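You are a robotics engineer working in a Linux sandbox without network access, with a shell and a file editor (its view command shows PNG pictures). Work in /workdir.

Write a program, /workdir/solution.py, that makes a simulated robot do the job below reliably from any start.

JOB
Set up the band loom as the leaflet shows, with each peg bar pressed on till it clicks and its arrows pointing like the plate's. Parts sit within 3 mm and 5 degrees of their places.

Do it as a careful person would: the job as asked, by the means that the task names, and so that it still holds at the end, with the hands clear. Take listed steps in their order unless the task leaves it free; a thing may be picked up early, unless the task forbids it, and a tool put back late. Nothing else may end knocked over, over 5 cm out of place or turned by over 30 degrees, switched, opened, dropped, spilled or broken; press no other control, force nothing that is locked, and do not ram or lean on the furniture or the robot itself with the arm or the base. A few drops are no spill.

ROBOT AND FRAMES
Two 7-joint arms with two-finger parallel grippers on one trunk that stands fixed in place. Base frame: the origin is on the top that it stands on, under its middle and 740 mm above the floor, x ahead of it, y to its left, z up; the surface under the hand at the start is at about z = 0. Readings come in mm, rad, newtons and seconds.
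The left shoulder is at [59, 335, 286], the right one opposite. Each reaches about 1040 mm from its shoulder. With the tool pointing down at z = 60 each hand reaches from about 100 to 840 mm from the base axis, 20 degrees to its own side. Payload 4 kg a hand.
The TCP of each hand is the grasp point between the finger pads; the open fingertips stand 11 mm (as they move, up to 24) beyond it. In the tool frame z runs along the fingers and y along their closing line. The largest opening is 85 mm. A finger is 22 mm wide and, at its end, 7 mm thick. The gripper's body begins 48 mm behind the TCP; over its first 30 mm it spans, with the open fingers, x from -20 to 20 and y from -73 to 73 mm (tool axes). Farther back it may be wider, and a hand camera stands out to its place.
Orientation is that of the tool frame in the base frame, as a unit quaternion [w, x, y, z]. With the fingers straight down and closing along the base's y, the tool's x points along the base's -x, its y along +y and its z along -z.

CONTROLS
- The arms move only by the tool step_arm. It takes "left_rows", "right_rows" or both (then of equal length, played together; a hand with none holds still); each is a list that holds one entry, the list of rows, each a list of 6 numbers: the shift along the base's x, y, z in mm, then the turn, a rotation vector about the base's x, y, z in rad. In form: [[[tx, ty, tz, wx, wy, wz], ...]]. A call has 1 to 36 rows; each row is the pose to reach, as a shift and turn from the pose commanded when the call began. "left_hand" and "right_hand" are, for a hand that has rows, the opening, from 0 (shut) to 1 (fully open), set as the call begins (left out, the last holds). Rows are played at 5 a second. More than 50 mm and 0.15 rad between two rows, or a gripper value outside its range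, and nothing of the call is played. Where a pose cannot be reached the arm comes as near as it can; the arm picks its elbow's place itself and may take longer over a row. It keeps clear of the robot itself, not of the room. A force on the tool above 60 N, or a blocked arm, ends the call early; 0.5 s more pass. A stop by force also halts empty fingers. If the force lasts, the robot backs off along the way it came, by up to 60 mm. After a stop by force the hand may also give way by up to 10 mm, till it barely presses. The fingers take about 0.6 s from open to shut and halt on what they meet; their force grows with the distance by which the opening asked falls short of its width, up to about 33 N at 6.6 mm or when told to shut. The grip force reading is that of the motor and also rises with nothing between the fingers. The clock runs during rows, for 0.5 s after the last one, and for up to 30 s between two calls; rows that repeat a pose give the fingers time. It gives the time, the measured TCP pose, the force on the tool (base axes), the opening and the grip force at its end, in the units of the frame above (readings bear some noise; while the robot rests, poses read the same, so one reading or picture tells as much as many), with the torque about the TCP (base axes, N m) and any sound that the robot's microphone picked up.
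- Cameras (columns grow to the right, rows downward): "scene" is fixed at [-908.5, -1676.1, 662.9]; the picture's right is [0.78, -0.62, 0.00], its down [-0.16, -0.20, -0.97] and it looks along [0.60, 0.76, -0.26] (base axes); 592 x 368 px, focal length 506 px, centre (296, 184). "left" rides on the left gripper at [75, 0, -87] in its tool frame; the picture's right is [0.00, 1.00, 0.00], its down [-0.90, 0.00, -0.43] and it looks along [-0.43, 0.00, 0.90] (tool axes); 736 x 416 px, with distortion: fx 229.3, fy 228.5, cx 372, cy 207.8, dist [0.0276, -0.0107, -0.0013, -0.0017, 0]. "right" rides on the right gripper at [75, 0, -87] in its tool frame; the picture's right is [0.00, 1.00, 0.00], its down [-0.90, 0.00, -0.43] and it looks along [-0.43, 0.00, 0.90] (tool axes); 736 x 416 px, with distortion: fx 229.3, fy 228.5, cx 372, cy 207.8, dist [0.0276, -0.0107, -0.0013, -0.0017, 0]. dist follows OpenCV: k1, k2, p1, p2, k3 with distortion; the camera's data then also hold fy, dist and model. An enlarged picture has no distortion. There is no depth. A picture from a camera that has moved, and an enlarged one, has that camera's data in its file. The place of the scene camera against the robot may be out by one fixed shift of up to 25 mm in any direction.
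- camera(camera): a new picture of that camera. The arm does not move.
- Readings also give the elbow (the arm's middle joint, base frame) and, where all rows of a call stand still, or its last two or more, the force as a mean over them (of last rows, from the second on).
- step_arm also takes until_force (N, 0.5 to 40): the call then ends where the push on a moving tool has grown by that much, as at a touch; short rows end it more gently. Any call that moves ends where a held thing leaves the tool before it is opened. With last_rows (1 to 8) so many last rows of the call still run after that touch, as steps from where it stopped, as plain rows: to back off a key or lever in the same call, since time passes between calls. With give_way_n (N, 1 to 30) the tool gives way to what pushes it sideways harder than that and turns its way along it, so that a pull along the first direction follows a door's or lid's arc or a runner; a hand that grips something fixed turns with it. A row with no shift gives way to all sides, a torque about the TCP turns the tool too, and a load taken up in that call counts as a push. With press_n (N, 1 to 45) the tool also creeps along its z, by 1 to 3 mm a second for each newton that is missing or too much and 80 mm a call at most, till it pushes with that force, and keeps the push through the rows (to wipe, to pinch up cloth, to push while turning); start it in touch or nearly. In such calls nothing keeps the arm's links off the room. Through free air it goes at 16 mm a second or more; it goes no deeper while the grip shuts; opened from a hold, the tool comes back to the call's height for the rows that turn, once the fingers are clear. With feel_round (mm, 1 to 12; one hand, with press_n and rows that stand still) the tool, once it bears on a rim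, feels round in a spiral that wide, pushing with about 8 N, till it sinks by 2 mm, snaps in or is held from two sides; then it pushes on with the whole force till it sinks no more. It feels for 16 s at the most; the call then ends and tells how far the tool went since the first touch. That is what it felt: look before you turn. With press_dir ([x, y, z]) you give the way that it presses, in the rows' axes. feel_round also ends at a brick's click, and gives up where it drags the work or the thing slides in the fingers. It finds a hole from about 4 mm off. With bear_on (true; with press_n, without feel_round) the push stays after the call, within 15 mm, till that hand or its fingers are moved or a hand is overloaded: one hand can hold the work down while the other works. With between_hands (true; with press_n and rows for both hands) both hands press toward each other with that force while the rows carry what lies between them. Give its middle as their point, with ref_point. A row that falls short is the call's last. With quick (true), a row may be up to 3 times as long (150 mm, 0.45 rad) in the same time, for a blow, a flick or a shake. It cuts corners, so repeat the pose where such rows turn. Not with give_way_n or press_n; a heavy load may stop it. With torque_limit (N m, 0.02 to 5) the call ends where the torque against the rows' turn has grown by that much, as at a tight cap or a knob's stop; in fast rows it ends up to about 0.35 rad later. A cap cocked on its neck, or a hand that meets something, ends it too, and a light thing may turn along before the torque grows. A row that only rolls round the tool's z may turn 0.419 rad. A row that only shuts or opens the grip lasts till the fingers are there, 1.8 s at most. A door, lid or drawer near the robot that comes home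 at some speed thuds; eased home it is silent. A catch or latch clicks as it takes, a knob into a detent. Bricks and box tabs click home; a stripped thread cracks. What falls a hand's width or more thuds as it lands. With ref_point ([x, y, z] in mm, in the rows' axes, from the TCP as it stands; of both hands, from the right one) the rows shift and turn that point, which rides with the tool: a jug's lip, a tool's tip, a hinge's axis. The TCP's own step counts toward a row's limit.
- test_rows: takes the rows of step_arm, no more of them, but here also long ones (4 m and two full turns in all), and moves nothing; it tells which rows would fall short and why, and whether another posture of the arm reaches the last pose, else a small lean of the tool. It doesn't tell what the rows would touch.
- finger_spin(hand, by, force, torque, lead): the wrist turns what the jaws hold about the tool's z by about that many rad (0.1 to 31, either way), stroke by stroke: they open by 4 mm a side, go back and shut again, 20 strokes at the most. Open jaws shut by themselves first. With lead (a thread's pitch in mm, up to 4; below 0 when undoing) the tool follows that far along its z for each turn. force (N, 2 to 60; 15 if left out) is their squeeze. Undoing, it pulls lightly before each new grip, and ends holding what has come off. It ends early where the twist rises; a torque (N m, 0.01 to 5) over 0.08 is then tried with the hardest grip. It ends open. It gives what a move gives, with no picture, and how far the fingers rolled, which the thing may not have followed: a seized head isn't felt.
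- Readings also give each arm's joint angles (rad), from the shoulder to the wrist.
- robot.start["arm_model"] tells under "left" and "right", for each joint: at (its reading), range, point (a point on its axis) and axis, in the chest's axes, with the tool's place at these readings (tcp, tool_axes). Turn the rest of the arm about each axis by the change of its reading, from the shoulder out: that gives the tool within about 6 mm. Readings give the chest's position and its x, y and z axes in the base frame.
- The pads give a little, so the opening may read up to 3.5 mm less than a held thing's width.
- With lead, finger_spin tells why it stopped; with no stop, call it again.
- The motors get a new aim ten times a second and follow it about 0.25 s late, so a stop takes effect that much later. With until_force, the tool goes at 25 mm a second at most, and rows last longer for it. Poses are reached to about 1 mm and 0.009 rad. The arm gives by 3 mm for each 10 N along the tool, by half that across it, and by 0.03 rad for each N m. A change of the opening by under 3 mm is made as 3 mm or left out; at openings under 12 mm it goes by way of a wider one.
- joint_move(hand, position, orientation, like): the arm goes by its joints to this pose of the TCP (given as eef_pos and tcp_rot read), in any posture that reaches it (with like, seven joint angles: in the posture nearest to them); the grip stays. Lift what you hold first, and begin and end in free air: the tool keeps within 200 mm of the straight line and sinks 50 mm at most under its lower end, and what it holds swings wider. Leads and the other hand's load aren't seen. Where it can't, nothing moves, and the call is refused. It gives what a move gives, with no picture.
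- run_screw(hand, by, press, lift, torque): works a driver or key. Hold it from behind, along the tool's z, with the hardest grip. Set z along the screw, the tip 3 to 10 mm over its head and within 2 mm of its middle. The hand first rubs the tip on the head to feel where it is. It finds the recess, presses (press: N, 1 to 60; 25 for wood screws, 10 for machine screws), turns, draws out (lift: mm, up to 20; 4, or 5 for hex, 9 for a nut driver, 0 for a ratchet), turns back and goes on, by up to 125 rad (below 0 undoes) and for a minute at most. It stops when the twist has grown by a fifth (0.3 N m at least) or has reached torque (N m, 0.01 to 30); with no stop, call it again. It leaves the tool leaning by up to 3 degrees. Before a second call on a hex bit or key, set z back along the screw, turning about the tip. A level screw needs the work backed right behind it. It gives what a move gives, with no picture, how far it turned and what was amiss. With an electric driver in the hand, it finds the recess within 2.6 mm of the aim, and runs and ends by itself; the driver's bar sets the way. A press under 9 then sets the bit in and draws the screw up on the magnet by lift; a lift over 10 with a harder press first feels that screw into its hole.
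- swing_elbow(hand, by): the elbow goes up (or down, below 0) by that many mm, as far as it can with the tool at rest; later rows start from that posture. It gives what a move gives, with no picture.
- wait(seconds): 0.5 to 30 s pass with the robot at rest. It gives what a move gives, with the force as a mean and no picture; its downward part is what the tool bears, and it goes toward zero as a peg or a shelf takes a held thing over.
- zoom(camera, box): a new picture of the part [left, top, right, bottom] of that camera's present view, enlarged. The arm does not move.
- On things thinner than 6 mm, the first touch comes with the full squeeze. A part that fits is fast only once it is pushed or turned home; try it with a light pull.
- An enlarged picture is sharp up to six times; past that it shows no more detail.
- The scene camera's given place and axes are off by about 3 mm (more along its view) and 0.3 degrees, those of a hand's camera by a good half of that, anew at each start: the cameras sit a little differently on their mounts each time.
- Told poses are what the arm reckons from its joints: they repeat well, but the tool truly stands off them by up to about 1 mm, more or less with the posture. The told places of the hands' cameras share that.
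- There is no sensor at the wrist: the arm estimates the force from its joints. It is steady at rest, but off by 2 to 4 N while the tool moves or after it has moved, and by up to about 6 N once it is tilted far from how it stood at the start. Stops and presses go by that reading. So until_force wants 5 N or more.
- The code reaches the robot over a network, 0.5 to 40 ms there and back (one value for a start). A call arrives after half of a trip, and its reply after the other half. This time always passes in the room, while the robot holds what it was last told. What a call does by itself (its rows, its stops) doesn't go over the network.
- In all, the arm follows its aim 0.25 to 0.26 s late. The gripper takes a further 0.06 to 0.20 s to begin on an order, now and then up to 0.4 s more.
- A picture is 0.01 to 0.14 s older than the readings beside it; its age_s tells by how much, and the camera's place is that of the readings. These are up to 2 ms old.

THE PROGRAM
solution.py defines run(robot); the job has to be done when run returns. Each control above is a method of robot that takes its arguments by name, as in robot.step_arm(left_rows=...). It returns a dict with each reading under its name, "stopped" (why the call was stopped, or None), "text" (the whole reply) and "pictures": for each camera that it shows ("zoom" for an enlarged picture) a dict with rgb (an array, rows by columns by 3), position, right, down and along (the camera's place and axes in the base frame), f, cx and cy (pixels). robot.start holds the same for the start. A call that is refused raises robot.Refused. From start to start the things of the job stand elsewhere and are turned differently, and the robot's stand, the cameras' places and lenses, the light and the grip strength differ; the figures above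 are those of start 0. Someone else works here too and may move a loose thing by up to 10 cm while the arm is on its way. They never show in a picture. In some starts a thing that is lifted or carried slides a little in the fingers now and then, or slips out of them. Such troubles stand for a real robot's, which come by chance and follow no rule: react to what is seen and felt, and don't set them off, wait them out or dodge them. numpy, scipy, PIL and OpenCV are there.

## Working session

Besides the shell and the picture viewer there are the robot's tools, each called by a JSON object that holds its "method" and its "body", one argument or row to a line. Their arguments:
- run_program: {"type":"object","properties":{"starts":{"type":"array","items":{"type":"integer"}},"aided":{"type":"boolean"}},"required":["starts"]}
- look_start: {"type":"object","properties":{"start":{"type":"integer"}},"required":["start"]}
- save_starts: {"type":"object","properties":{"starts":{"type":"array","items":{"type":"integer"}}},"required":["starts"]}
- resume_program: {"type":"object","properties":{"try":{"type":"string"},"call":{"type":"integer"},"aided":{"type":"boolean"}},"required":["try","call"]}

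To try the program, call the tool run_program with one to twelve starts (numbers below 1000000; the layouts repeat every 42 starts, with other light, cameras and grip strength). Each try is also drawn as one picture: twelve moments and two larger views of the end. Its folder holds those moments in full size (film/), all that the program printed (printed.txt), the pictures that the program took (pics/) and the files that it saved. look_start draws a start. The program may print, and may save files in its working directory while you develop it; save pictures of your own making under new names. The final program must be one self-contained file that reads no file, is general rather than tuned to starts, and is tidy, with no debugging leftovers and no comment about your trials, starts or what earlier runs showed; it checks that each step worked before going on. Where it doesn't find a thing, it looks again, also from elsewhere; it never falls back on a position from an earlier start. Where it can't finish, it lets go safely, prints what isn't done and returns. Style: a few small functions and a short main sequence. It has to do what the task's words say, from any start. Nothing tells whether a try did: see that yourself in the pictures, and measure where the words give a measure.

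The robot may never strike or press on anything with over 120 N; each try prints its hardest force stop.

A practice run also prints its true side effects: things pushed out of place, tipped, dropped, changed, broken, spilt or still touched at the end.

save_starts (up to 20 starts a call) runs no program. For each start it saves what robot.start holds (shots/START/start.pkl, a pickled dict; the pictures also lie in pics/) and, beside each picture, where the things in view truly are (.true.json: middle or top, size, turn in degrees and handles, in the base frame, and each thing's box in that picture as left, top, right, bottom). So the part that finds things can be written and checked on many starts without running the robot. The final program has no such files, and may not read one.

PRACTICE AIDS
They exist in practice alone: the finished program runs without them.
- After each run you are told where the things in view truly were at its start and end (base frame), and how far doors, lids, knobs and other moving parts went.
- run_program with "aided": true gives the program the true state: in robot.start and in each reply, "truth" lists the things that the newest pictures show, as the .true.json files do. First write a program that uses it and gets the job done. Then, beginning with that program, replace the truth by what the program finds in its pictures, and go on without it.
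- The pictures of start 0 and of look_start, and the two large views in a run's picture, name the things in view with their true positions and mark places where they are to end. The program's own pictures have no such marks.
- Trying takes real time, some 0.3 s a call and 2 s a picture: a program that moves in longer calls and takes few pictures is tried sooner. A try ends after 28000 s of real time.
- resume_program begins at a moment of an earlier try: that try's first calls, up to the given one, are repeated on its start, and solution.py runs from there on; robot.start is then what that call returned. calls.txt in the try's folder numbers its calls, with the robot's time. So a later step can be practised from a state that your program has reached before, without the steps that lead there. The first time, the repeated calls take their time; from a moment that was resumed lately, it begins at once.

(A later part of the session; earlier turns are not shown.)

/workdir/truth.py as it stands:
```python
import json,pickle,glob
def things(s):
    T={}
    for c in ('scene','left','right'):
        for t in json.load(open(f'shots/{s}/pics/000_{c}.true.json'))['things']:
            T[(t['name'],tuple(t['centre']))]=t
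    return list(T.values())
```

```bash
cd /workdir && cat src/50_plan.py
```

```text
# ---------------------------------------------------------------- planning

HOVER = 60.0        # how far from a grip or a place the hand stops to look
TIP_GAP = 2.0       # between the fingertips and what a part stands on


@dataclass(eq=False)
class Grip:
    tool: np.ndarray    # in the part's frame
    width: float
    opening: float      # before the grip and after it
    cost: float = 0.0
    slack: float = 3.0  # how far the shut fingers may be from the width
    margin: float = 1.5     # kept between the fingers and other things


@dataclass(eq=False)
class Move:
    """A part is taken with a grip, let go at a pose, and then rests at a pose."""
    arm: Arm
    part: Part
    grip: Grip
    release: np.ndarray
    rest: np.ndarray
    slot: Slot | None       # None for a free spot on the table
    cost: float


def is_upright(part):
    return part.pose[2, 2] > 0.9 and not part.askew


def is_overturned(part):
    return part.pose[2, 2] < -0.9


def flip_angle(part):
    """Turned this far and let go, a part drops onto its next side."""
    return 80 if is_overturned(part) else 65


def pinch(part, frame, width, tilt, play=14, aside=0.0, tip_z=None):
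    """Two grips, one for each camera side, along the y of a level frame and leaning toward its x."""
    lean = np.radians(tilt)
    tip_z = TIP_GAP + 11 * abs(np.sin(lean)) if tip_z is None else tip_z
    tips = frame @ pose(aside, 0, tip_z, pitch=tilt)
    return [Grip(inv(part.pose) @ tips @ pose(z=fingertip(width), yaw=yaw) @ DOWN, width, min(width + play, 85), abs(lean))
            for yaw in (0, 180)]


def placing_grips(part):
    """Upright grips from above, with which a part can go straight to its slot."""
    if not is_upright(part):
        return []
    if part.colour in PEGS:
        return pinch(part, part.pose, 16, 0, tip_z=3.0)
    if part.colour == "orange":
        return pinch(part, part.pose, 12, 0)
    grips = pinch(part, part.pose, 54, 0, tip_z=10.0)
    grips[1].cost += 1      # from this side the camera gets a poorer view of the plate
    return grips


def lying_frame(part):
    """A level frame on the edge over which a part tips toward upright, with x toward the side that rises."""
    axis = 2 if not is_overturned(part) else 1 if part.colour in PEGS else 0
    frame = pose(*part.centre[:2], yaw=heading(part.pose, axis))
    return frame @ pose(apply(inv(frame) @ part.pose, CORNERS[part.colour])[:, 0].min())


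def flipping_grips(part):
    """Grips on the ends of that edge, as deep as the table allows before and after the flip."""
    frame, grips = lying_frame(part), []
    width = np.ptp(apply(inv(frame) @ part.pose, CORNERS[part.colour])[:, 1])
    for tilt in (10, 20, 30, 40):
        a, b = np.radians([tilt, flip_angle(part) - tilt])
        back, aside = np.linalg.solve([[np.cos(a), -np.sin(a)], [np.cos(b), np.sin(b)]], TIP_GAP + 11 * np.sin([a, b]))
        x, z = back * np.sin(a) + aside * np.cos(a), back * np.cos(a) - aside * np.sin(a)
        grips += [replace(grip, cost=abs(tilt - 28) / 25) for grip in pinch(part, frame, width, tilt, 12, x, z)]
    return grips


def jaw_room(tips, opening, blocks):
    """How far both fingers and the space between them are from obstacles."""
    balls = [ball for ball in hand_balls(opening) if ball[2] > -20]
    balls += [(x, y, fingertip(opening) - 3.5, 3.5) for x in (-7.5, 7.5) for y in np.linspace(-opening, opening, 9) / 2]
    tool, balls = tips @ pose(z=fingertip(opening)) @ DOWN, np.array(balls)
    return clearance(apply(tool, balls[:, :3])[None], balls[:, 3], blocks)[0]


def deepest_grips(part, blocks, frame, tilt, cost, margin=1.5):
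    """The grips along a level frame's y that go as far down on a part as its neighbours allow."""
    points = apply(part.pose, bulk(part.colour))
    lowest = points[:, 2].min() + TIP_GAP + 11 * abs(np.sin(np.radians(tilt)))
    for z, play in itertools.product(np.arange(lowest, points[:, 2].max(), 1.5), (14, 7)):
        local = apply(inv(frame @ pose(z=z, pitch=tilt)), points)
        held = local[(np.abs(local[:, 0]) < 11) & (local[:, 2] > 0)]
        if len(held) < 20 or min(np.ptp(held[:, 0]) / 2, held[:, 2].max()) < 4 or np.ptp(held[:, 1]) > 82:
            break
        width, middle = np.ptp(held[:, 1]), frame @ pose(y=(held[:, 1].min() + held[:, 1].max()) / 2)
        if jaw_room(middle @ pose(z=z, pitch=tilt), min(width + play, 85), blocks) > margin:
            cost += (z - lowest) / 6 + max(8 - held[:, 2].max(), 0) / 2
            return [replace(grip, cost=grip.cost + cost + (14 + width - grip.opening) / 7, slack=85, margin=margin)
                    for grip in pinch(part, middle, width, tilt, play, tip_z=z)]
    return []


def shifting_grips(table, part):
    """Any grips that will do to carry a part to a better spot. The fingers just fit into the lanes between the rows."""
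    blocks = [b for b in table.obstacles(part) if b is TABLE or clearance(part.centre[None, None], 90, [b]) < 0]
    grips, square = [], heading(part.pose, int(abs(part.pose[2, 0]) > 0.8))
    for turn, x, tilt in itertools.product((0, 90, 22, -22, 45, -45), range(-30, 31, 15), range(-52, 53, 13)):
        skew = abs(x) + abs(turn) % 90
        if skew < 25 or part.colour not in CUPS:    # a cup squirts out of a grip on its corner
            grips += deepest_grips(part, blocks, pose(*part.centre[:2], yaw=square + turn) @ pose(x), tilt, skew / 20)
    for y in LANES if part.askew else ():
        grips += deepest_grips(part, blocks, table.plate @ pose(y=y, yaw=90), 0, 0, margin=0.0)
    return grips


def approach(tool, shares=(1, 0.7, 0.45, 0.25, 0.1, 0)):
    """Poses from the hover down to a tool pose, or to each of several."""
    back = UP - tool[..., :3, 2]
    back *= HOVER / norm(back, axis=-1, keepdims=True)
    return np.stack([shifted(tool, share * back) for share in shares], -3)


def hover_costs(side, start, tools):
    """For each tool pose and elbow swing: the postures above it and at it, and the cost of going there."""
    ends = inverse(side, approach(tools, (1, 0))[:, None], np.array(SWINGS)[:, None])
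    hover = ends[:, :, 0]
    slack = np.minimum(hover - JOINT_LOW, JOINT_HIGH - hover).min(-1)
    cost = 0.5 * norm(hover - start, axis=-1) + 0.5 * np.abs(hover[..., 2]) + 4 * np.maximum(0.2 - slack, 0)
    return ends, np.where(within_limits(ends).all(-1), cost, np.inf)


def stances(side, start, tools, opening, blocks, margin=1.5, extra=0.0):
    """Yields cost, index and hover posture of the tool poses that the arm can go down to, cheapest first."""
    ends, costs = hover_costs(side, start, tools)
    costs = costs + np.reshape(extra, (-1, 1))
    hand, ready = hand_balls(opening), []
    for k in np.argsort(costs.min(1))[:np.isfinite(costs.min(1)).sum()]:
        while ready and ready[0][0] <= costs[k].min():
            yield heapq.heappop(ready)
        if (clearance(apply(approach(tools[k]), hand[:, :3]), hand[:, 3], blocks) < [8] + [margin] * 5).any():
            continue
        swings = np.flatnonzero(np.isfinite(costs[k]))
        room = clearance(*robot_balls(side, ends[k, swings].reshape(-1, 7), hand[-1:]), blocks).reshape(-1, 2).min(1)
        totals = costs[k, swings] + np.where(room > 10, np.maximum(40 - room, 0) / 12, np.inf)
        if np.isfinite(totals.min()):
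            heapq.heappush(ready, (totals.min(), k, ends[k, swings[totals.argmin()], 0]))
    yield from sorted(ready)


def free_spots(table, part, keep_from):
    """Places on the table with their costs; those near a part and the plate, with room around, are cheap."""
    grid = [(x, table.plate[1, 3] + y) for x in range(130, 620, 25) for y in range(-375, 500, 25)]
    spots = np.c_[np.vstack([part.centre[:2], grid]), np.full(len(grid) + 1, 15.0)]
    blocks = [b for b in table.obstacles(part) if b is not TABLE]
    blocks += [b for slot in LEAFLET[-1] for b in part_blocks(slot.colour, table.plate @ slot.place)]
    blocks += [block(pose(*place), (0, 0, 0), 110) for place in keep_from]
    room = clearance(spots[:, None], 0, blocks) - np.ptp(CORNERS[part.colour][:, 0]) / 2
    far_from_all = clearance(spots[:, None] + 60 * UP, 0, table.fixtures())
    cost = (norm(spots - table.plate[:3, 3], axis=1) + norm(spots - part.centre, axis=1)) / 400
    cost += np.maximum(30 - room, 0) / 40 + np.maximum(140 - far_from_all, 0) / 60
    chosen = []
    for k in np.argsort(cost):
        if room[k] > 5 and (norm(spots[chosen] - spots[k], axis=1) > (45 if len(chosen) < 24 else 70)).all():
            chosen.append(k)
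    return zip(spots[chosen], cost[chosen]), blocks


def table_goals(table, part, flip=False, keep_from=()):
    """Poses at the release and at rest, and costs, that put a part on a free spot."""
    if flip:
        on_edge = inv(lying_frame(part)) @ part.pose
        release, rest = (pose(8, z=z, pitch=-turn) @ on_edge for turn, z in ((flip_angle(part), 1), (90, 0)))
    else:
        rest = shifted(part.pose, -np.r_[part.centre[:2], apply(part.pose, CORNERS[part.colour])[:, 2].min()])
        release = shifted(rest, UP)
    spots, blocks = free_spots(table, part, keep_from)
    goals = [(pose(x, y, yaw=yaw), cost + table.failures((x, y, 25), 35)) for (x, y, _), cost in spots
             for yaw in range(0, 360, 30)]
    balls = np.vstack([load_balls(part.colour, T) for T in (release, rest)])
    rooms = clearance(apply(np.reshape([T for T, _ in goals], (-1, 4, 4)), balls[:, :3]), balls[:, 3], blocks)
    return [(T @ release, T @ rest, cost) for (T, cost), room in zip(goals, rooms) if room > 14]


def moves(arms, table, part, grips, goals, slot=None):
    """Yields the ways to take a part to the goals, cheapest first."""
    def picks(arm, blocks):
        for grip in grips:
            tool = part.pose @ grip.tool
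            failures = sum(max(gap(tool, failed)) < 12 for failed in table.failed)
            if failures < 3:
                for cost, _, posture in stances(arm.side, arm.joints, tool[None], grip.opening, blocks, grip.margin):
                    yield cost + grip.cost + 3 * failures, grip, posture

    def ends(arm, blocks, cost, grip, posture):
        releases, rests, costs = map(np.array, zip(*goals))
        for total, k, _ in stances(arm.side, posture, releases @ grip.tool, release_opening(grip, slot), blocks,
                                   0.0 if slot else 1.5, cost + costs):
            yield Move(arm, part, grip, releases[k], rests[k], slot, total)

    ways = []
    for arm in arms if goals else ():
        blocks = np.array(table.obstacles(part) + other_arm(arms, arm))
        ways += [ends(arm, blocks, *pick) for pick in sorted(picks(arm, blocks), key=lambda pick: pick[0])[:8]]
    return heapq.merge(*ways, key=lambda move: move.cost)


def release_opening(grip, slot):
    """Among the rows of pegs the fingers may only just let go."""
    return grip.width + 4 if slot else grip.opening


def parked(side):
    """The posture in which an arm waits, high above the table."""
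    return np.array([0, -0.15, 0, 1.15, 0, 1.8, 1.57 if side == "left" else -1.57])


def other_arm(arms, arm):
    other = arms[arms[0] is arm]
    return other.blocks(parked(other.side))


def varied(moves):
    """Leaves out the moves that end much like an earlier one."""
    ends = []
    for move in itertools.islice(moves, 1500):
        alike = [turn for far, turn in (gap(move.rest, end) for end in ends) if far < 30]
        if len(alike) < 3 and min(alike, default=180) > 40:
            ends.append(move.rest)
            yield move


def placings(arms, table, slot, margin=0.0):
    """Yields the arms and grips that could hold a part in its slot, if no loose part were in the way."""
    part, blocks = Part(slot.colour, table.plate @ slot.place), [TABLE] + table.fixtures()
    for arm, grip in itertools.product(arms, placing_grips(part)):
        if any(stances(arm.side, arm.joints, (part.pose @ grip.tool)[None], release_opening(grip, slot),
                       blocks + other_arm(arms, arm), min(margin, 2))):
            yield arm, grip


def can_reach(arms, table, slot, margin=0.0):
    balls = load_balls(slot.colour, table.plate @ slot.place)
    room = clearance(balls[None, :, :3], balls[:, 3], table.fixtures())[0]
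    return room > margin and any(placings(arms, table, slot, margin))


def handy_goals(arms, table, slot, goals):
    """The goals from which an arm could take a part on to its slot."""
    rests = np.reshape([rest for _, rest, _ in goals], (-1, 4, 4))
    handy = [np.isfinite(hover_costs(arm.side, arm.joints, rests @ grip.tool)[1]).any(1)
             for arm, grip in placings(arms, table, slot)]
    return [goal for goal, *ways in zip(goals, *handy) if any(ways)]


def plan(arms, table, part, slot, steps):
    """The first of at most so many moves that bring a part to its slot, with the cost of all; or None."""
    goal = table.plate @ slot.place
    direct = next(moves(arms, table, part, placing_grips(part), [(goal, goal, 0)], slot), None)
    if steps == 1 or direct and table.failures(part.centre, 35) < 2:
        return direct
    flip, found = steps == 2 + is_overturned(part) and not is_upright(part), []
    grips = flipping_grips(part) if flip else shifting_grips(table, part)
    goals = table_goals(table, part, flip)
    goals = handy_goals(arms, table, slot, goals) if steps == 2 else goals
    for k, move in enumerate(varied(moves(arms, table, part, grips, goals))):
        if k >= (24 if not found else 8 if steps == 2 else 3):
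            break
        before, part.pose = part.pose, move.rest
        following = plan(arms, table, part, slot, steps - 1)
        part.pose = before
        if following:
            move.cost += following.cost + (following.arm is not move.arm)
            found.append(move)
    return min(found, key=lambda move: move.cost, default=direct)


def direct_moves(arms, table, slots):
    """Yields first moves that lead to filling one of the slots, the simplest first."""
    def order(part):
        return table.failures(part.centre, 40) // 2, not is_upright(part), norm(part.centre - table.plate[:3, 3])

    slots = [slot for slot in slots if can_reach(arms, table, slot)]
    for slot, steps in itertools.product(slots, (2, 3)):
        for part in sorted(table.loose, key=order):
            fits = part.colour == slot.colour and not part.askew and table.is_vacant(slot, part)
            if fits and (move := plan(arms, table, part, slot, steps + is_overturned(part))):
                yield move


def clearing_moves(arms, table, parts, keep_from=()):
    """Yields moves that just take one of the parts to a free spot."""
    for part in parts:
        goals = table_goals(table, part, keep_from=keep_from)
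        yield from itertools.islice(moves(arms, table, part, shifting_grips(table, part), goals), 1)


def next_move(arms, table, slots):
    """Fetches what lies askew, else works toward the slots, else clears what may be in the way; or None."""
    colours = {slot.colour for slot in slots}
    wanted = [part.centre for part in table.loose if part.colour in colours]
    wanted += [(table.plate @ slot.place)[:3, 3] for slot in slots]
    in_the_way = [part for part in table.loose if any(0 < norm(part.centre - place) < 130 for place in wanted)]
    return next(itertools.chain(clearing_moves(arms, table, [part for part in table.loose if part.askew]),
                                direct_moves(arms, table, slots), clearing_moves(arms, table, in_the_way, wanted)), None)


def roomy_places(arms, table, slots):
    """Yields new poses of the plate, close to its first one, at and around which all the slots can be reached."""
    def reaches_all(plate, margin):
        trial.plate = plate
        return all(can_reach(arms, trial, slot, margin) for slot in slots)

    trial = copy.copy(table)
    others = table.fixtures() + [b for part in table.loose for b in part_blocks(part.colour, part.pose)]
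    slides = itertools.product(range(-42, 43, 6), range(-42, 43, 6), (0, 10, -10, 20, -20))
    for x, y, yaw in sorted(slides, key=lambda slide: norm(slide) + abs(slide[2]) / 2):
        plate = shifted(table.plate_at_first @ pose(yaw=yaw), (x, y, 0))
        if (np.hypot(x, y) < 43 and max(gap(plate, table.plate)) > 4
                and clearance(apply(plate, bulk("plate")[::9])[None], 0, others)[0] > 4 and reaches_all(plate, 6)
                and all(reaches_all(shifted(plate, nudge), 0) for nudge in cuboid((-3, 3), (-3, 3), (0,)))):
            yield plate
```

```bash
cd /workdir && cat x_log.py x_drop.py x_res.py build.sh t_end.py; sed -n 165,185p runs/030_start76/calls.txt | cut -c1-260
```

```text
# ======== dev only
import pickle,time,traceback,os
np.set_printoptions(precision=2,suppress=True,linewidth=200)
LOG=open('log.txt','w');DATA={'shots':[],'tables':[]};NPIC=[0];NCALL=[0];TRUTH=[None]
def log(*a):print(*a,file=LOG,flush=True)
def six(T):return np.r_[T[:3,3],Rotation.from_matrix(T[:3,:3]).as_euler('ZYX',degrees=True)]
class Spy:
    def __init__(s,r):s._r=r;s.start=r.start;s.Refused=r.Refused
    def __getattr__(s,n):
        def f(**k):
            NCALL[0]+=1
            r=getattr(s._r,n)(**k);TRUTH[0]=r.get('truth',TRUTH[0])
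            side=k.get('hand') or k.get('camera') or ('left' if 'left_rows' in k else 'right')
            if n in('camera','zoom'):NPIC[0]=r;return r
            o={a:b for a,b in k.items() if 'rows' not in a and a not in('position','orientation','like','hand')}
            rows=k.get(side+'_rows',[[]])[0]
            extra={a:b for a,b in r.items() if not a.startswith(('left','right','chest','stopped')) and a not in('t','stopped','text','pictures','truth')}
            log(f"  #{NCALL[0]} t{r['t']:.1f} {n[:5]} {side[0]} n{len(rows)}",{a:round(b,2) if isinstance(b,float) else b for a,b in o.items()} or'',np.array(r[side+'_eef_pos']),'F',np.array(r[side+'_wrist_force']),'w',r[side+'_grip_width'],r[side+'_grasp_force'],(r['stopped'] or'').replace('the force on the tool changed by as much as was asked','TOUCH')[:200].split('; the commanded')[0],extra or'')
            return r
        return f
def _wrap(name,show=lambda a,r:''):
    g=globals()[name]
    def f(*a,**k):
        t=time.process_time();r=g(*a,**k);log(name,show(a,r),'cpu%.1f'%(time.process_time()-t));return r
    globals()[name]=f
_look=Arm.look
def look(s,at=None,*a,**k):
    sh=_look(s,at,*a,**k);sh.n=NCALL[0]
    p=NPIC[0]['pictures'][s.side if at is None else 'zoom'];d=change(s.aim,s.tool);log('   pic',sh.n,'err',d[:3],np.degrees(d[3:]))
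    DATA['shots'].append(dict(n=sh.n,side=s.side,tool=s.tool,opening=s.opening,camera=sh.camera,wood=s.wood,truth=NPIC[0].get('truth'),fits=[],pic={k:v for k,v in p.items() if k!='rgb'},png=cv2.imencode('.png',np.ascontiguousarray(p['rgb']))[1]))
    sh.rec=DATA['shots'][-1];return sh
Arm.look=look
_fit=Shot.fit
def fit(s,shape,colour,T,freedom=ON_TABLE,*a,**k):
    r=_fit(s,shape,colour,T,freedom,*a,**k)
    if freedom is not ON_TABLE and hasattr(s,'rec'):
        s.rec['fits'].append((colour,T,r[0],r[1]));log('   fit',s.n,colour,'d',six(inv(T)@r[0]),'agr%.2f'%r[1])
    return r
Shot.fit=fit
_note=Table.note
def note(s,shot):
    old={p:p.pose for p in s.loose};r=_note(s,shot)
    shot.rec['fits']+=[(p.colour,p.pose,p.pose,p.score) for p in r]
    log('   note',shot.n,[(p.colour,p.centre[:2].round().tolist(),round(float(p.score),2),np.round(gap(old[p],p.pose),1).tolist() if p in old else'new') for p in r],[('GONE',p.colour) for p in old if p not in s.loose] or'');return r
Table.note=note
_play=Arm.play
def play(s,poses,*a,**k):
    q0,aim=s.joints,s.aim;t0=NCALL[0]
    r=_play(s,poses,*a,**k);d=change(poses[-1],s.tool)
    DATA.setdefault('plays',[]).append((NCALL[0],s.side,q0,aim,list(poses),s.joints,r,s.tool))
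    log('        err',d[:3],np.degrees(d[3:]),'q',s.joints.round(1));return r
Arm.play=play
def snap(arms,table):
    DATA['tables'].append((NCALL[0],pickle.dumps(dict(walls=table.walls,leaflets=table.leaflets,clutter=table.clutter,plate=table.plate,left_wall=table.left_wall,loose=[(p.colour,p.pose,p.score,p.grain,p.askew) for p in table.loose],filled=[SLOTS.index(s) for s in table.filled],joints=[a.joints for a in arms]))))
_make_move=make_move
def make_move(arms,table,move):
    part=move.part
    kind='SEAT' if move.slot else 'FLIP' if move.rest[2,2]>.9 and not is_upright(part) and not part.askew else 'SHIFT'
    log('==',kind,part.colour,move.arm.side,six(part.pose).round(),'->',six(move.rest).round(),'tool',six(part.pose@move.grip.tool).round(),'cost%.1f'%move.cost,'filled',len(table.filled),'cpu%.0f'%time.process_time())
    snap(arms,table)
    return _make_move(arms,table,move)
_wrap('slide_plate',lambda a,r:('!!',r,six(a[1].plate)-six(a[1].plate_at_first)))
_wrap('sits_in_hand',lambda a,r:r)
_wrap('sits_in_slot',lambda a,r:r)
_wrap('inspect',lambda a,r:len(a[1].filled))
_wrap('identify_askew',lambda a,r:('!!',r.colour,six(r.pose),round(r.score,2)))
_wrap('next_move',lambda a,r:r is not None)
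_advance=advance
def advance(*a):
    try:return _advance(*a)
    except Setback as e:log('!! SETBACK',str(e)[:100],[f.name for f in traceback.extract_tb(e.__traceback__)][2:]);raise
_search=search
def search(arms,table,near):
    m=table.missing()
    if m:log('!! SEARCH',dict(m),near.round())
    _search(arms,table,near)
    if m:log('!! SEARCH end',dict(table.missing()))
_wrap('survey',lambda a,r:(six(a[1].plate),dict(a[1].missing()),len(a[1].clutter),a[1].left_wall,snap(*a)))
_run=run
def run(robot):
    try:_run(Spy(robot))
    except BaseException as e:
        log(traceback.format_exc());print('EXC',repr(e))
    finally:log('cpu%.0f'%time.process_time());pickle.dump(DATA,open('data.pkl','wb'))

_go_over=go_over;SEATS=[0];RND=[None]
def go_over(arms,table,choice,tools,opening,margin=1.5,but=None):
    arm=_go_over(arms,table,choice,tools,opening,margin,but)
    if RND[0] is None:RND[0]=np.random.default_rng(int(abs(table.plate[0,3]*1000)))
    if arm.load and margin==0:
        SEATS[0]+=1
        if SEATS[0]%4==3:
            d=np.r_[RND[0].uniform(-30,30,2),15]+np.r_[(table.plate[:2,3]-arm.aim[:2,3])*.4,0]
            arm.play([shifted(arm.aim,d)@pose(yaw=RND[0].uniform(-25,25))]);log('!! INJECT',arm.load.colour,len(table.filled),arm.tool[:3,3].round())
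            arm.play([arm.aim],arm.opening+10);raise Setback('injected')
    return arm

# ======== dev only: lets the program start from a resumed moment
_run2=run
def run(robot):
    r=robot.step_arm(left_rows=[[[0]*6]*4],right_rows=[[[0]*6]*4],left_hand=1.0,right_hand=1.0)
    r['pictures']={s:robot.camera(camera=s)['pictures'][s] for s in('left','right')}
    class P:
        start=r;Refused=robot.Refused
        def __getattr__(s,n):return getattr(robot,n)
    _run2(P())
#!/bin/bash
cd /workdir
cat src/*.py "$@" > solution.py && python3 -m py_compile solution.py && wc -l solution.py
from rp import *
import sys,re
MID={'orange':(27,0.5,7),'blue':(5,0,13),'yellow':(5,0,13)}
for d in sorted(sum([glob.glob('runs/%s*'%a) for a in sys.argv[1:]],[])):
    R=Run(d[5:]+'/../'+d[5:]) if 0 else Run.__new__(Run);R.D=pickle.load(open(d+'/data.pkl','rb'));L=open(d+'/log.txt').read()
    got={};P=None
    for r in R.D['shots']:
        for t in r['truth'] or ():
            if t['name']=='loom plate':P=pose(*t['centre'][:2],yaw=t['yaw'])
        if P is None:continue
        for k,s in enumerate(SLOTS):
            T=P@s.place;m=apply(T,np.array([MID.get(s.colour,(0,0,13))],float))[0]
            for t in r['truth']:
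                if t['name']==TN[s.colour] and norm(np.array(t['centre'])-m)<9:
                    dy=(t['yaw']-heading(T)+(180 if s.colour in('blue','yellow') else 0)+180)%360-180
                    got[k]=(norm((np.array(t['centre'])-m)[:2]),t['centre'][2]-m[2],abs(dy),t.get('tilt',0))
    bad=[(k,SLOTS[k].colour,np.round(got.get(k,np.nan),1)) for k in range(18) if k in got and (got[k][0]>2.9 or abs(got[k][1])>1.6 or got[k][2]>3 or got[k][3]>3)]
    mv=re.findall(r'\n== (\w)(\w)',L);o=''.join('D' if b=='E' else a for a,b in mv).replace('FD','.')
    sb=Counter(re.sub(r'stopped in row \d+ \(\w+ hand\): ','',a)[4:26] for a in re.findall(r'!! SETBACK ([^\[]*)',L))
    print(d[5:],'OK' if not bad else ('BAD',bad[:3]) if P is not None else '-','seen%d'%len(got),o,dict(sb) or '','askew',L.count('\nidentify_askew'),'feel',L.count('feel_round'),'jm',L.count(' joint '),'slide'*L.count('\nslide_plate'),'EXC'*('Traceback' in L),L.split()[-1])
165 227.0 s zoom
166 229.2 s step_arm
167 229.2 s zoom
168 232.0 s step_arm
169 232.0 s zoom
170 236.5 s step_arm
171 241.0 s step_arm
172 241.1 s camera
173 242.4 s step_arm
174 243.7 s step_arm
175 245.0 s step_arm
176 246.7 s step_arm
177 248.3 s step_arm
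178 249.4 s step_arm
179 251.1 s step_arm
180 252.4 s step_arm
181 254.1 s step_arm
182 255.8 s step_arm
183 255.8 s camera
184 257.3 s step_arm
185 257.3 s camera
```

```bash
cd /workdir && grep -n -B32 -A14 "heard': 'pop" runs/030_start76/log.txt | grep -v "  err" | cut -c1-230 | head -70; echo; grep -l "pop" runs/0[12]*/log.txt runs/030*/log.txt | tr '\n' ' '; echo; grep -ho "'heard': '[^']*'" runs/02[6-9]*/log.txt runs/030*/log.txt | sort | uniq -c
```

```text
325-   pic 161 err [-0.7 -0.   0.5] [-0.03  0.17  0.27]
326-   pic 162 err [-0.7 -0.   0.5] [-0.03  0.17  0.27]
327-   fit 162 yellow d [ 0.  0.  0. -0.  0.  0.] agr0.00
328-   note 162 [('pink', [270.0, -432.0], 0.94, [0.7, 0.1])] 
329-   pic 163 err [-0.7 -0.   0.5] [-0.02  0.17  0.25]
330-  #164 t227.0 step_ r n2 {'right_hand': 1.0} [ 318.7 -186.9  210.5] F [-1.1  1.6  0.7] w 85.2 0.1  
332-   pic 165 err [ 0.28 -0.45  0.5 ] [-0.01  0.19  0.21]
333-   note 165 [] 
334-  #166 t229.2 step_ r n4 {'right_hand': 1.0} [ 441.7 -115.5  151.1] F [-1.3 -0.4 -0.1] w 85.2 0.1  
336-   pic 167 err [-0.6  -0.57  1.1 ] [0.04 0.15 0.05]
337-   note 167 [] 
338-  #168 t232.0 step_ r n10 {'right_hand': 1.0} [ 357.7 -262.9  211. ] F [-0.6  1.9  1.5] w 85.2 0.0  
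340-   pic 169 err [-0.23 -1.05  1.  ] [0.03 0.13 0.13]
341-   note 169 [] 
342-identify_askew ('!!', 'green', array([ 360.62, -130.37,   20.02,   67.55,  -13.42,   95.55]), np.float64(0.91)) cpu1.3
343-!! SEARCH end {}
344-next_move True cpu0.8
345-== SHIFT green left [ 361. -130.   20.   68.  -13.   96.] -> [ 172. -139.   13.   38.  -13.   96.] tool [ 353. -137.   33.  180.    0.  180.] cost2.0 filled 2 cpu15
346-  #170 t236.5 step_ r n9  [ 365.  -331.5  581.1] F [1.2 1.2 0.1] w 85.2 0.3  
348-  #171 t241.0 step_ l n19 {'left_hand': 0.55} [ 354.1 -137.    92.1] F [-2.1 -0.3  1.1] w 47.2 0.2  
350-   pic 172 err [ 0.77 -0.27 -0.6 ] [ 0.1  -0.3  -0.15]
351-   fit 172 plate d [ 0.44  0.47 -0.17  0.29 -0.06 -0.11] agr0.91
352-  #173 t242.4 step_ l n4  [ 354.2 -137.7   47.3] F [-1.7  1.4  0.2] w 47.2 0.0  
354-  #174 t243.7 step_ l n4 {'until_force': 10} [ 354.8 -137.2   32.4] F [-1.4  0.1  0.4] w 47.2 0.0  
356:  #175 t245.0 step_ l n2 {'left_hand': 0.0} [ 354.  -136.1   33.6] F [-2.4  2.1  4.3] w 11.2 37.8  {'heard': 'pop'}
358-  #176 t246.7 step_ l n6  [ 354.9 -137.6   93.3] F [-0.8  0.2 -0.2] w 9.2 38.2  
360-  #177 t248.3 step_ l n5  [ 162.7 -141.6   86.4] F [-0.2 -0.2  0. ] w 9.2 37.8  
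362-  #178 t249.4 step_ l n3  [ 162.9 -141.1   54.1] F [-2.4 -0.5  0.5] w 9.2 37.9  
364-  #179 t251.1 step_ l n6 {'until_force': 8} [ 163.1 -140.8   26.1] F [-1.2 -0.9  0.7] w 9.2 38.3  
366-  #180 t252.4 step_ l n2 {'left_hand': 0.55} [ 163.  -140.8   27.3] F [-2.  -0.1  0.7] w 46.8 0.1  
368-  #181 t254.1 step_ l n6  [ 163.8 -141.1   87.1] F [-2.   0.7  0. ] w 46.8 0.1  
370-  #182 t255.8 step_ l n5 {'left_hand': 1.0} [295.2 -99.7 229.5] F [-0.5  1.3  0. ] w 84.8 0.1  

runs/026_start55/log.txt runs/030_start76/log.txt 
      2 'heard': 'pop'
    584 'heard': 'snap'
      5 'heard': 'thud'
```

```bash
cd /workdir && cat src/25_room.py; for d in runs/02[6-8]* runs/030*; do echo -n "$d snap $(grep -c "heard': '[^']*snap" $d/log.txt) pop $(grep -c "heard': '[^']*pop" $d/log.txt); "; done
```

```text
# ---------------------------------------------------------------- the room, from wide pictures

CELL = 5
GRID = np.stack(np.meshgrid(np.arange(-100.0, 1000, CELL), np.arange(-1100.0, 1100, CELL), 0, indexing="ij"), -1)[:, :, 0]


@lru_cache(16)
def from_above(shot):
    """A picture's colours and labels (-1 where unseen) on a grid over the table."""
    uv = shot.project(GRID)
    rgb = sample(shot.rgb, uv)
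    return rgb, np.where(sample(1 - shot.hidden, uv) > 0, shot.distances(rgb).argmin(0), -1)


def morph(mask, operation, rows, columns):
    return cv2.morphologyEx(mask.astype(np.uint8), operation, np.ones((rows, columns), np.uint8)) > 0


def patches(mask):
    """The grid points of each connected patch."""
    count, index = cv2.connectedComponents(mask.astype(np.uint8))
    return [GRID[index == k][:, :2].astype(np.float32) for k in range(1, count)]


def find_wall(shots, axis, beyond):
    """Where the table ends along x or y: at the farthest long dark line with paler paint behind it."""
    junction = np.zeros(GRID.shape[:2], bool)
    for shot in shots:
        rgb, labels = from_above(shot)
        blue, light = raw_tint(rgb)[..., 1] - shot.wood[1], np.log(rgb[..., 1] + 4)
        blue_before, blue_behind, light_before, light_behind, label_before, label_behind = (
            np.roll(image, cells, axis) for image in (blue, light, labels) for cells in (4, -3))
        junction |= ((label_before == WOOD) & (label_behind >= 0) & (blue_behind - blue_before > 0.06)
                     & ((light_before + light_behind) / 2 - light > 0.12))
    length = morph(junction, cv2.MORPH_DILATE, 2 - axis, 1 + axis).sum(1 - axis) * CELL
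    places = GRID[:, 0, 0] if axis == 0 else GRID[0, :, 1]
    long = places[(length >= np.clip(0.8 * length[places > beyond].max(), 100, 300)) & (places > beyond)]
    return long[-1] - 3 * CELL if len(long) else beyond


def find_leaflets(shots, back_wall):
    """Obstacles for the leaflets, which lean back from a long white edge on the table."""
    front = np.zeros(GRID.shape[:2], bool)
    for shot in shots:
        labels = from_above(shot)[1]
        covered = sum(np.roll(labels != WOOD, -cells, 0) for cells in range(16)) >= 14
        front |= (labels == PAPER) & (np.roll(labels, -1, 0) == PAPER) & (np.roll(labels, 1, 0) == WOOD) & covered
    front = morph(morph(front & (GRID[..., 0] > 300), cv2.MORPH_DILATE, 3, 1), cv2.MORPH_OPEN, 1, 15)
    leaflets = []
    for edge in patches(morph(front, cv2.MORPH_CLOSE, 1, 21)):
        slope, x = np.polyfit(edge[:, 1], edge[:, 0], 1)
        left = edge[:, 1].max()
        right = min(edge[:, 1].min(), left - 420)
        y = (left + right) / 2
        if edge[:, 0].mean() < back_wall - 60 and np.ptp(edge[:, 1]) > 100:
            sheet = pose(x + slope * y - CELL / 2, y, yaw=-np.degrees(np.arctan(slope)), pitch=30)
            leaflets.append(block(sheet @ pose(100, 0, 135), (100, (left - right) / 2 + 8, 185)))
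    return leaflets


def find_plate(shots):
    """The pose of the plate, or None."""
    views = np.array([from_above(shot)[1] for shot in shots])
    best, most = None, 0.5
    for points in patches((views == PLATE).any(0) & ~(views == WOOD).any(0)):
        (x, y), size, yaw = cv2.minAreaRect(points)
        if np.abs(np.sort(size) - (190, 248)).max() > 30:
            continue
        ends = [pose(x, y, yaw=yaw + turn + 90 * (size[0] < size[1])) for turn in (0, 180)]
        arrow = max(ends, key=lambda T: sum(np.sum(shot.labels[shot.draw(ARROW, T) > shot.hidden] == PAPER) for shot in shots))
        for shot in shots:
            T, agreed = shot.fit(SHAPES["plate"], "plate", arrow)
            agreed *= np.mean(sample(1 - shot.hidden, shot.project(apply(T, CORNERS["plate"]))[None])) ** 0.5
            if agreed > most:
                best, most = T, agreed
    return best


def find_clutter(shots, known):
    """Obstacles, strip by strip, for whatever stands on the table besides the known obstacles."""
    seen, bare = np.zeros((2,) + GRID.shape[:2], bool)
    for shot in shots:
        rgb, labels = from_above(shot)
        grey = rgb[..., 1].astype(np.uint8)
        near = (labels >= 0) & (norm(GRID - shot.camera[:3, 3], axis=2) < 620) & (GRID[..., 0] > 100)
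        seen |= near
        bare |= near & (labels == WOOD) & (grey > 0.75 * cv2.medianBlur(grey, 15))
    away = np.zeros(GRID.shape[:2])
    away[seen & ~bare] = clearance(GRID[seen & ~bare][:, None] + 10 * UP, 0, known)
    index = cv2.connectedComponents((away > 10).astype(np.uint8))[1]
    clutter = np.isin(index, np.flatnonzero(np.bincount(index[away > 40], minlength=1) >= 6))
    strip = np.arange(len(GRID))[:, None] // 6
    blocks = []
    for k in np.unique(strip[clutter.any(1)]):
        for points in patches(morph(clutter & (strip == k), cv2.MORPH_CLOSE, 7, 9)):
            blocks.append(block(pose(*(points.min(0) + points.max(0)) / 2), (*np.ptp(points, axis=0) / 2, 55), 5))
    return blocks
runs/026_start44 snap 15 pop 0; runs/026_start48 snap 15 pop 0; runs/026_start49 snap 15 pop 0; runs/026_start52 snap 15 pop 0; runs/026_start53 snap 15 pop 0; runs/026_start54 snap 15 pop 0; runs/026_start55 snap 15 pop 1; runs/026_start56 snap 15 pop 0; runs/026_start59 snap 15 pop 0; runs/026_start63 snap 15 pop 0; runs/026_start79 snap 15 pop 0; runs/026_start81 snap 15 pop 0; runs/027_start44 snap 15 pop 0; runs/027_start55 snap 15 pop 0; runs/027_start58 snap 15 pop 0; runs/027_start60 snap 15 pop 0; runs/027_start61 snap 15 pop 0; runs/027_start64 snap 15 pop 0; runs/027_start78 snap 15 pop 0; runs/027_start81 snap 15 pop 0; runs/028_start65 snap 15 pop 0; runs/028_start66 snap 15 pop 0; runs/028_start67 snap 15 pop 0; runs/028_start68 snap 15 pop 0; runs/028_start69 snap 15 pop 0; runs/028_start70 snap 15 pop 0; runs/028_start71 snap 15 pop 0; runs/028_start72 snap 15 pop 0; runs/028_start73 snap 15 pop 0; runs/028_start74 snap 15 pop 0; runs/028_start75 snap 15 pop 0; runs/028_start86 snap 15 pop 0; runs/030_start76 snap 15 pop 1; runs/030_start77 snap 15 pop 0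; runs/030_start80 snap 15 pop 0; runs/030_start82 snap 15 pop 0; runs/030_start83 snap 15 pop 0; runs/030_start84 snap 15 pop 0; 
```

```bash
cd /workdir && grep -n "def fingertip" -A8 src/20_kin.py; grep -n "def part_blocks" -A14 src/20_kin.py; grep -n "def hand_balls" -A16 src/20_kin.py; cat ed.py; cat sim.py
```

```text
60:def fingertip(opening):
61-    """How far the fingertips stand beyond the TCP."""
62-    return np.sqrt(57.15 ** 2 - (opening / 2 - 5) ** 2) - 32.2
63-
64-
65-def hand_balls(opening):
66-    """Balls (x, y, z, radius with margin) that wrap the hand, in the tool frame."""
67-    tip, half = fingertip(opening), opening / 2
68-    finger = [(x, half + 3.5, tip - 3.5, 3.5) for x in (-7.5, 0, 7.5)]
125:def part_blocks(colour, T):
126-    """A part as obstacles: its body, and its pegs, dovetail or shaft."""
127-    body, *rest = SHAPES[colour]
128-    if colour in PEGS:
129-        return [box_round(body, T)] + [block(T @ pose(x, 0, 17), (1.7, 1.7, 6.5), 2.5) for x in peg_places(PEGS[colour])]
130-    return [box_round(body, T), box_round(rest[0] if rest else cuboid((45, 99), (-2, 8), (4, 9)), T)]
131-
132-
133-def plate_blocks(T):
134-    """The plate as obstacles: its slab, and the hook's cradles."""
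135-    cradles = [block(T @ pose(x, HOOK_Y, 11), (half, 12, 11)) for x, half in ((-94, 10), (-18, 3))]
136-    return [block(T @ pose(z=PLATE_TOP / 2), (124, 95, PLATE_TOP / 2))] + cradles
137-
138-
139-def load_balls(colour, in_hand):
65:def hand_balls(opening):
66-    """Balls (x, y, z, radius with margin) that wrap the hand, in the tool frame."""
67-    tip, half = fingertip(opening), opening / 2
68-    finger = [(x, half + 3.5, tip - 3.5, 3.5) for x in (-7.5, 0, 7.5)]
69-    finger += [(x, half + 6, tip - back, 7.5) for x in (-4, 4) for back in (14, 24, 34)]
70-    finger += [(x, y, z, 17) for x in (-5, 5) for y, z in ((half + 16, tip - 54), (half / 2 + 38, -56))]
71-    finger += [(0, 58, -78, 21), (-47, 8, -84, 18), (-47, 8, -104, 18), (82, 6, -97, 26), (58, 26, -147, 26)]
72-    body = [(0, 0, -74, 30), (55, 0, -115, 18)] + [(0, 0, -z, 48) for z in (120, 155, 190, 230, 270)]
73-    return np.array(finger + [(x, -y, z, r) for x, y, z, r in finger] + body + [(0, 0, -HAND, 62)])
74-
75-
76-def robot_balls(side, q, hand):
77-    """Centres and radii of the balls round an arm and its hand, for rows of joint angles."""
78-    T, elbow = forward(side, q)
79-    wrist = T[:, :3, 3] - HAND * T[:, :3, 2]
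80-    links = [SHOULDER[side] + t * (elbow - SHOULDER[side]) for t in (0.5, 0.67, 0.84, 1)]
81-    links += [elbow + t * (wrist - elbow) for t in (0.2, 0.4, 0.6, 0.8)]
import os;os.chdir('/workdir')
def sub(f,a,b,n=1):
    f=f if '.' in f else [p for p in __import__('glob').glob('src/%s_*.py'%f)][0]
    s=open(f).read();assert a in s,(f,a);assert n==0 or s.count(a)==n,(f,a,s.count(a));open(f,'w').write(s.replace(a,b))
from rp import *
from truth import things
import sys,traceback
COL={v:k for k,v in TN.items() if k not in('blue','yellow')}
def world(s):
    if s<6:
        R=Run('017_start%d'%s);tb=R.table(R.D['tables'][0][0]);return tb
    T=things(s);tb=Table();pl=[t for t in T if 'plate' in t['name']][0]
    tb.plate=tb.plate_at_first=pose(*pl['centre'][:2],yaw=pl['yaw']);cups=sorted([t for t in T if 'cup' in t['name']],key=lambda t:t['centre'][1])
    for t in T:
        P=pose(*t['centre'][:2],yaw=t['yaw'])
        if 'bar' in t['name']:tb.loose.append(Part(COL[t['name']],P@LYING[0] if t['tilt'] else P))
        if 'hook' in t['name']:tb.loose.append(Part('orange',P@pose(-27,-1)))
    for t,c in zip(cups,('blue','yellow')):tb.loose.append(Part(c,pose(*t['centre'][:2],yaw=t['yaw']+180)@pose(-5)))
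    st=pickle.load(open(f'shots/{s}/start.pkl','rb'));shots=[]
    for side in('left','right'):
        p=st['pictures'][side];sh=Shot(p,camera_pose(p),wood_tint(p['rgb'][::-1][100:]));sh.draw(hand_shape(85),sh.camera@inv(NOM),sh.hidden);shots.append(sh)
    back=find_wall(shots,0,tb.plate[0,3]+260);tb.left_wall=np.floor((tb.plate[1,3]+575)/50)*50-5
    if not 640<back<760:back=745
    tb.walls=[block(pose(0,tb.left_wall+500),(3000,500,2000)),block(pose(back+500),(500,3000,2000))]
    tb.leaflets=[b for b in find_leaflets(shots,back) if abs(block_corners(b)[:,1].mean()-tb.plate[1,3])<200][:1]
    tb.found=len(tb.leaflets)
    if not tb.leaflets:tb.leaflets=[block(pose(back-215,tb.plate[1,3],pitch=30)@pose(100,0,135),(100,226,185))]
    tb.clutter=[block(pose(350,tb.plate[1,3]-700),(220,250,55))]
    return tb
class Fake:
    Refused=KeyError
    def __init__(s):
        s.q={k:parked(k) for k in('left','right')};s.w={'left':85,'right':85};s.t=0;s.jm=0
        s.start=dict(s.reply(),pictures=pickle.load(open('shots/0/start.pkl','rb'))['pictures'])
    def reply(s):
        r={'stopped':None}
        for k,q in s.q.items():
            T=forward(k,q[None])[0][0];x,y,z,w=Rotation.from_matrix(T[:3,:3]).as_quat()
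            r.update({k+'_eef_pos':T[:3,3],k+'_tcp_rot':[w,x,y,z],k+'_joint angles':JOINT_SIGN[k]*q,k+'_grip_width':s.w[k]})
        return r
    def step_arm(s,**o):
        k='left' if 'left_rows' in o else 'right';T=forward(k,s.q[k][None])[0][0];rows=o[k+'_rows'][0]
        P=[shifted(twist(np.r_[0,0,0,r[3:]])@shifted(T,-T[:3,3]),T[:3,3]+r[:3]) for r in map(np.array,rows)]
        s.q[k]=predict(k,s.q[k],P+P[-1:])[-1];s.t+=len(rows)/5+.5
        if (np.abs(s.q[k])>(3.05,2.2,3.05,2.53,3.05,2.04,3.05)).any():print('LIMIT',s.q[k])
        if k+'_hand' in o:s.w[k]=max(85*o[k+'_hand'],s.width)
        return s.reply()
    def joint_move(s,hand,like,**o):
        q=JOINT_SIGN[hand]*np.array(like);s.t+=np.abs(q-s.q[hand]).max()/.35+.5;s.q[hand]=q;s.jm+=1;return s.reply()
Arm.look=lambda *a,**k:None
lies_as_expected=sits_in_hand=sits_in_slot=lambda *a:True
see_plate=lambda shot,table:table.plate
def press_home(arm,goal):arm.play([goal]);return True
def reassess(arms,table):table.doubt=None
_mm=make_move
def make_move(arms,table,move):
    arms[0].robot.width=move.grip.width
    OUT.append(('D' if move.slot else 'F' if is_upright(Part('pink',move.rest)) and not is_upright(move.part) else 'S'))
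    try:_mm(arms,table,move)
    except Setback as e:OUT.append('[%s %s %s]'%(e,move.part.colour,move.part.centre[:2].round()));raise
_sp=slide_plate
def slide_plate(arms,table,slots):
    arms[0].robot.width=16;r=_sp(arms,table,slots);OUT.append('<slide %s %s>'%(r,(six(table.plate)-six(table.plate_at_first))[[0,1,3]].round()));return r
import lib
lib.__dict__.update({k:globals()[k] for k in "lies_as_expected sits_in_hand sits_in_slot see_plate press_home reassess make_move slide_plate".split()})
def simulate(s):
    global OUT
    OUT=[];t0=time.process_time();tb=world(s);rob=Fake();rob.width=0;arms=[Arm(rob,'left'),Arm(rob,'right')]
    have=Counter(p.colour for p in tb.loose);steps=[]
    for step in LEAFLET:
        steps.append([])
        for sl in step:
            if have[sl.colour]:have[sl.colour]-=1;steps[-1].append(sl)
    import io,contextlib
    try:
        with contextlib.redirect_stdout(io.StringIO()) as f:ok=[fill(arms,tb,st) for st in steps]
    except Exception:return '%d %s'%(s,traceback.format_exc()[-400:])
    o=''.join(OUT).replace('FD','.')
    return '%d %s w%d l%s t%d jm%d cpu%d %s %s %s'%(s,'ok' if all(ok) else 'FAIL',tb.left_wall,getattr(tb,'found',''),rob.t,rob.jm,time.process_time()-t0,o[:300],[(p.colour,six(p.pose)[[0,1,3]].round().tolist()) for p in tb.loose] or '','LIMIT'*f.getvalue().count('LIMIT'))
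if __name__=='__main__':
    from multiprocessing import Pool
    L=[int(a) for a in sys.argv[1:]] or range(42)
    with Pool(min(len(L),os.cpu_count())) as P:
        for r in P.imap(simulate,L):print(r,flush=True)
```

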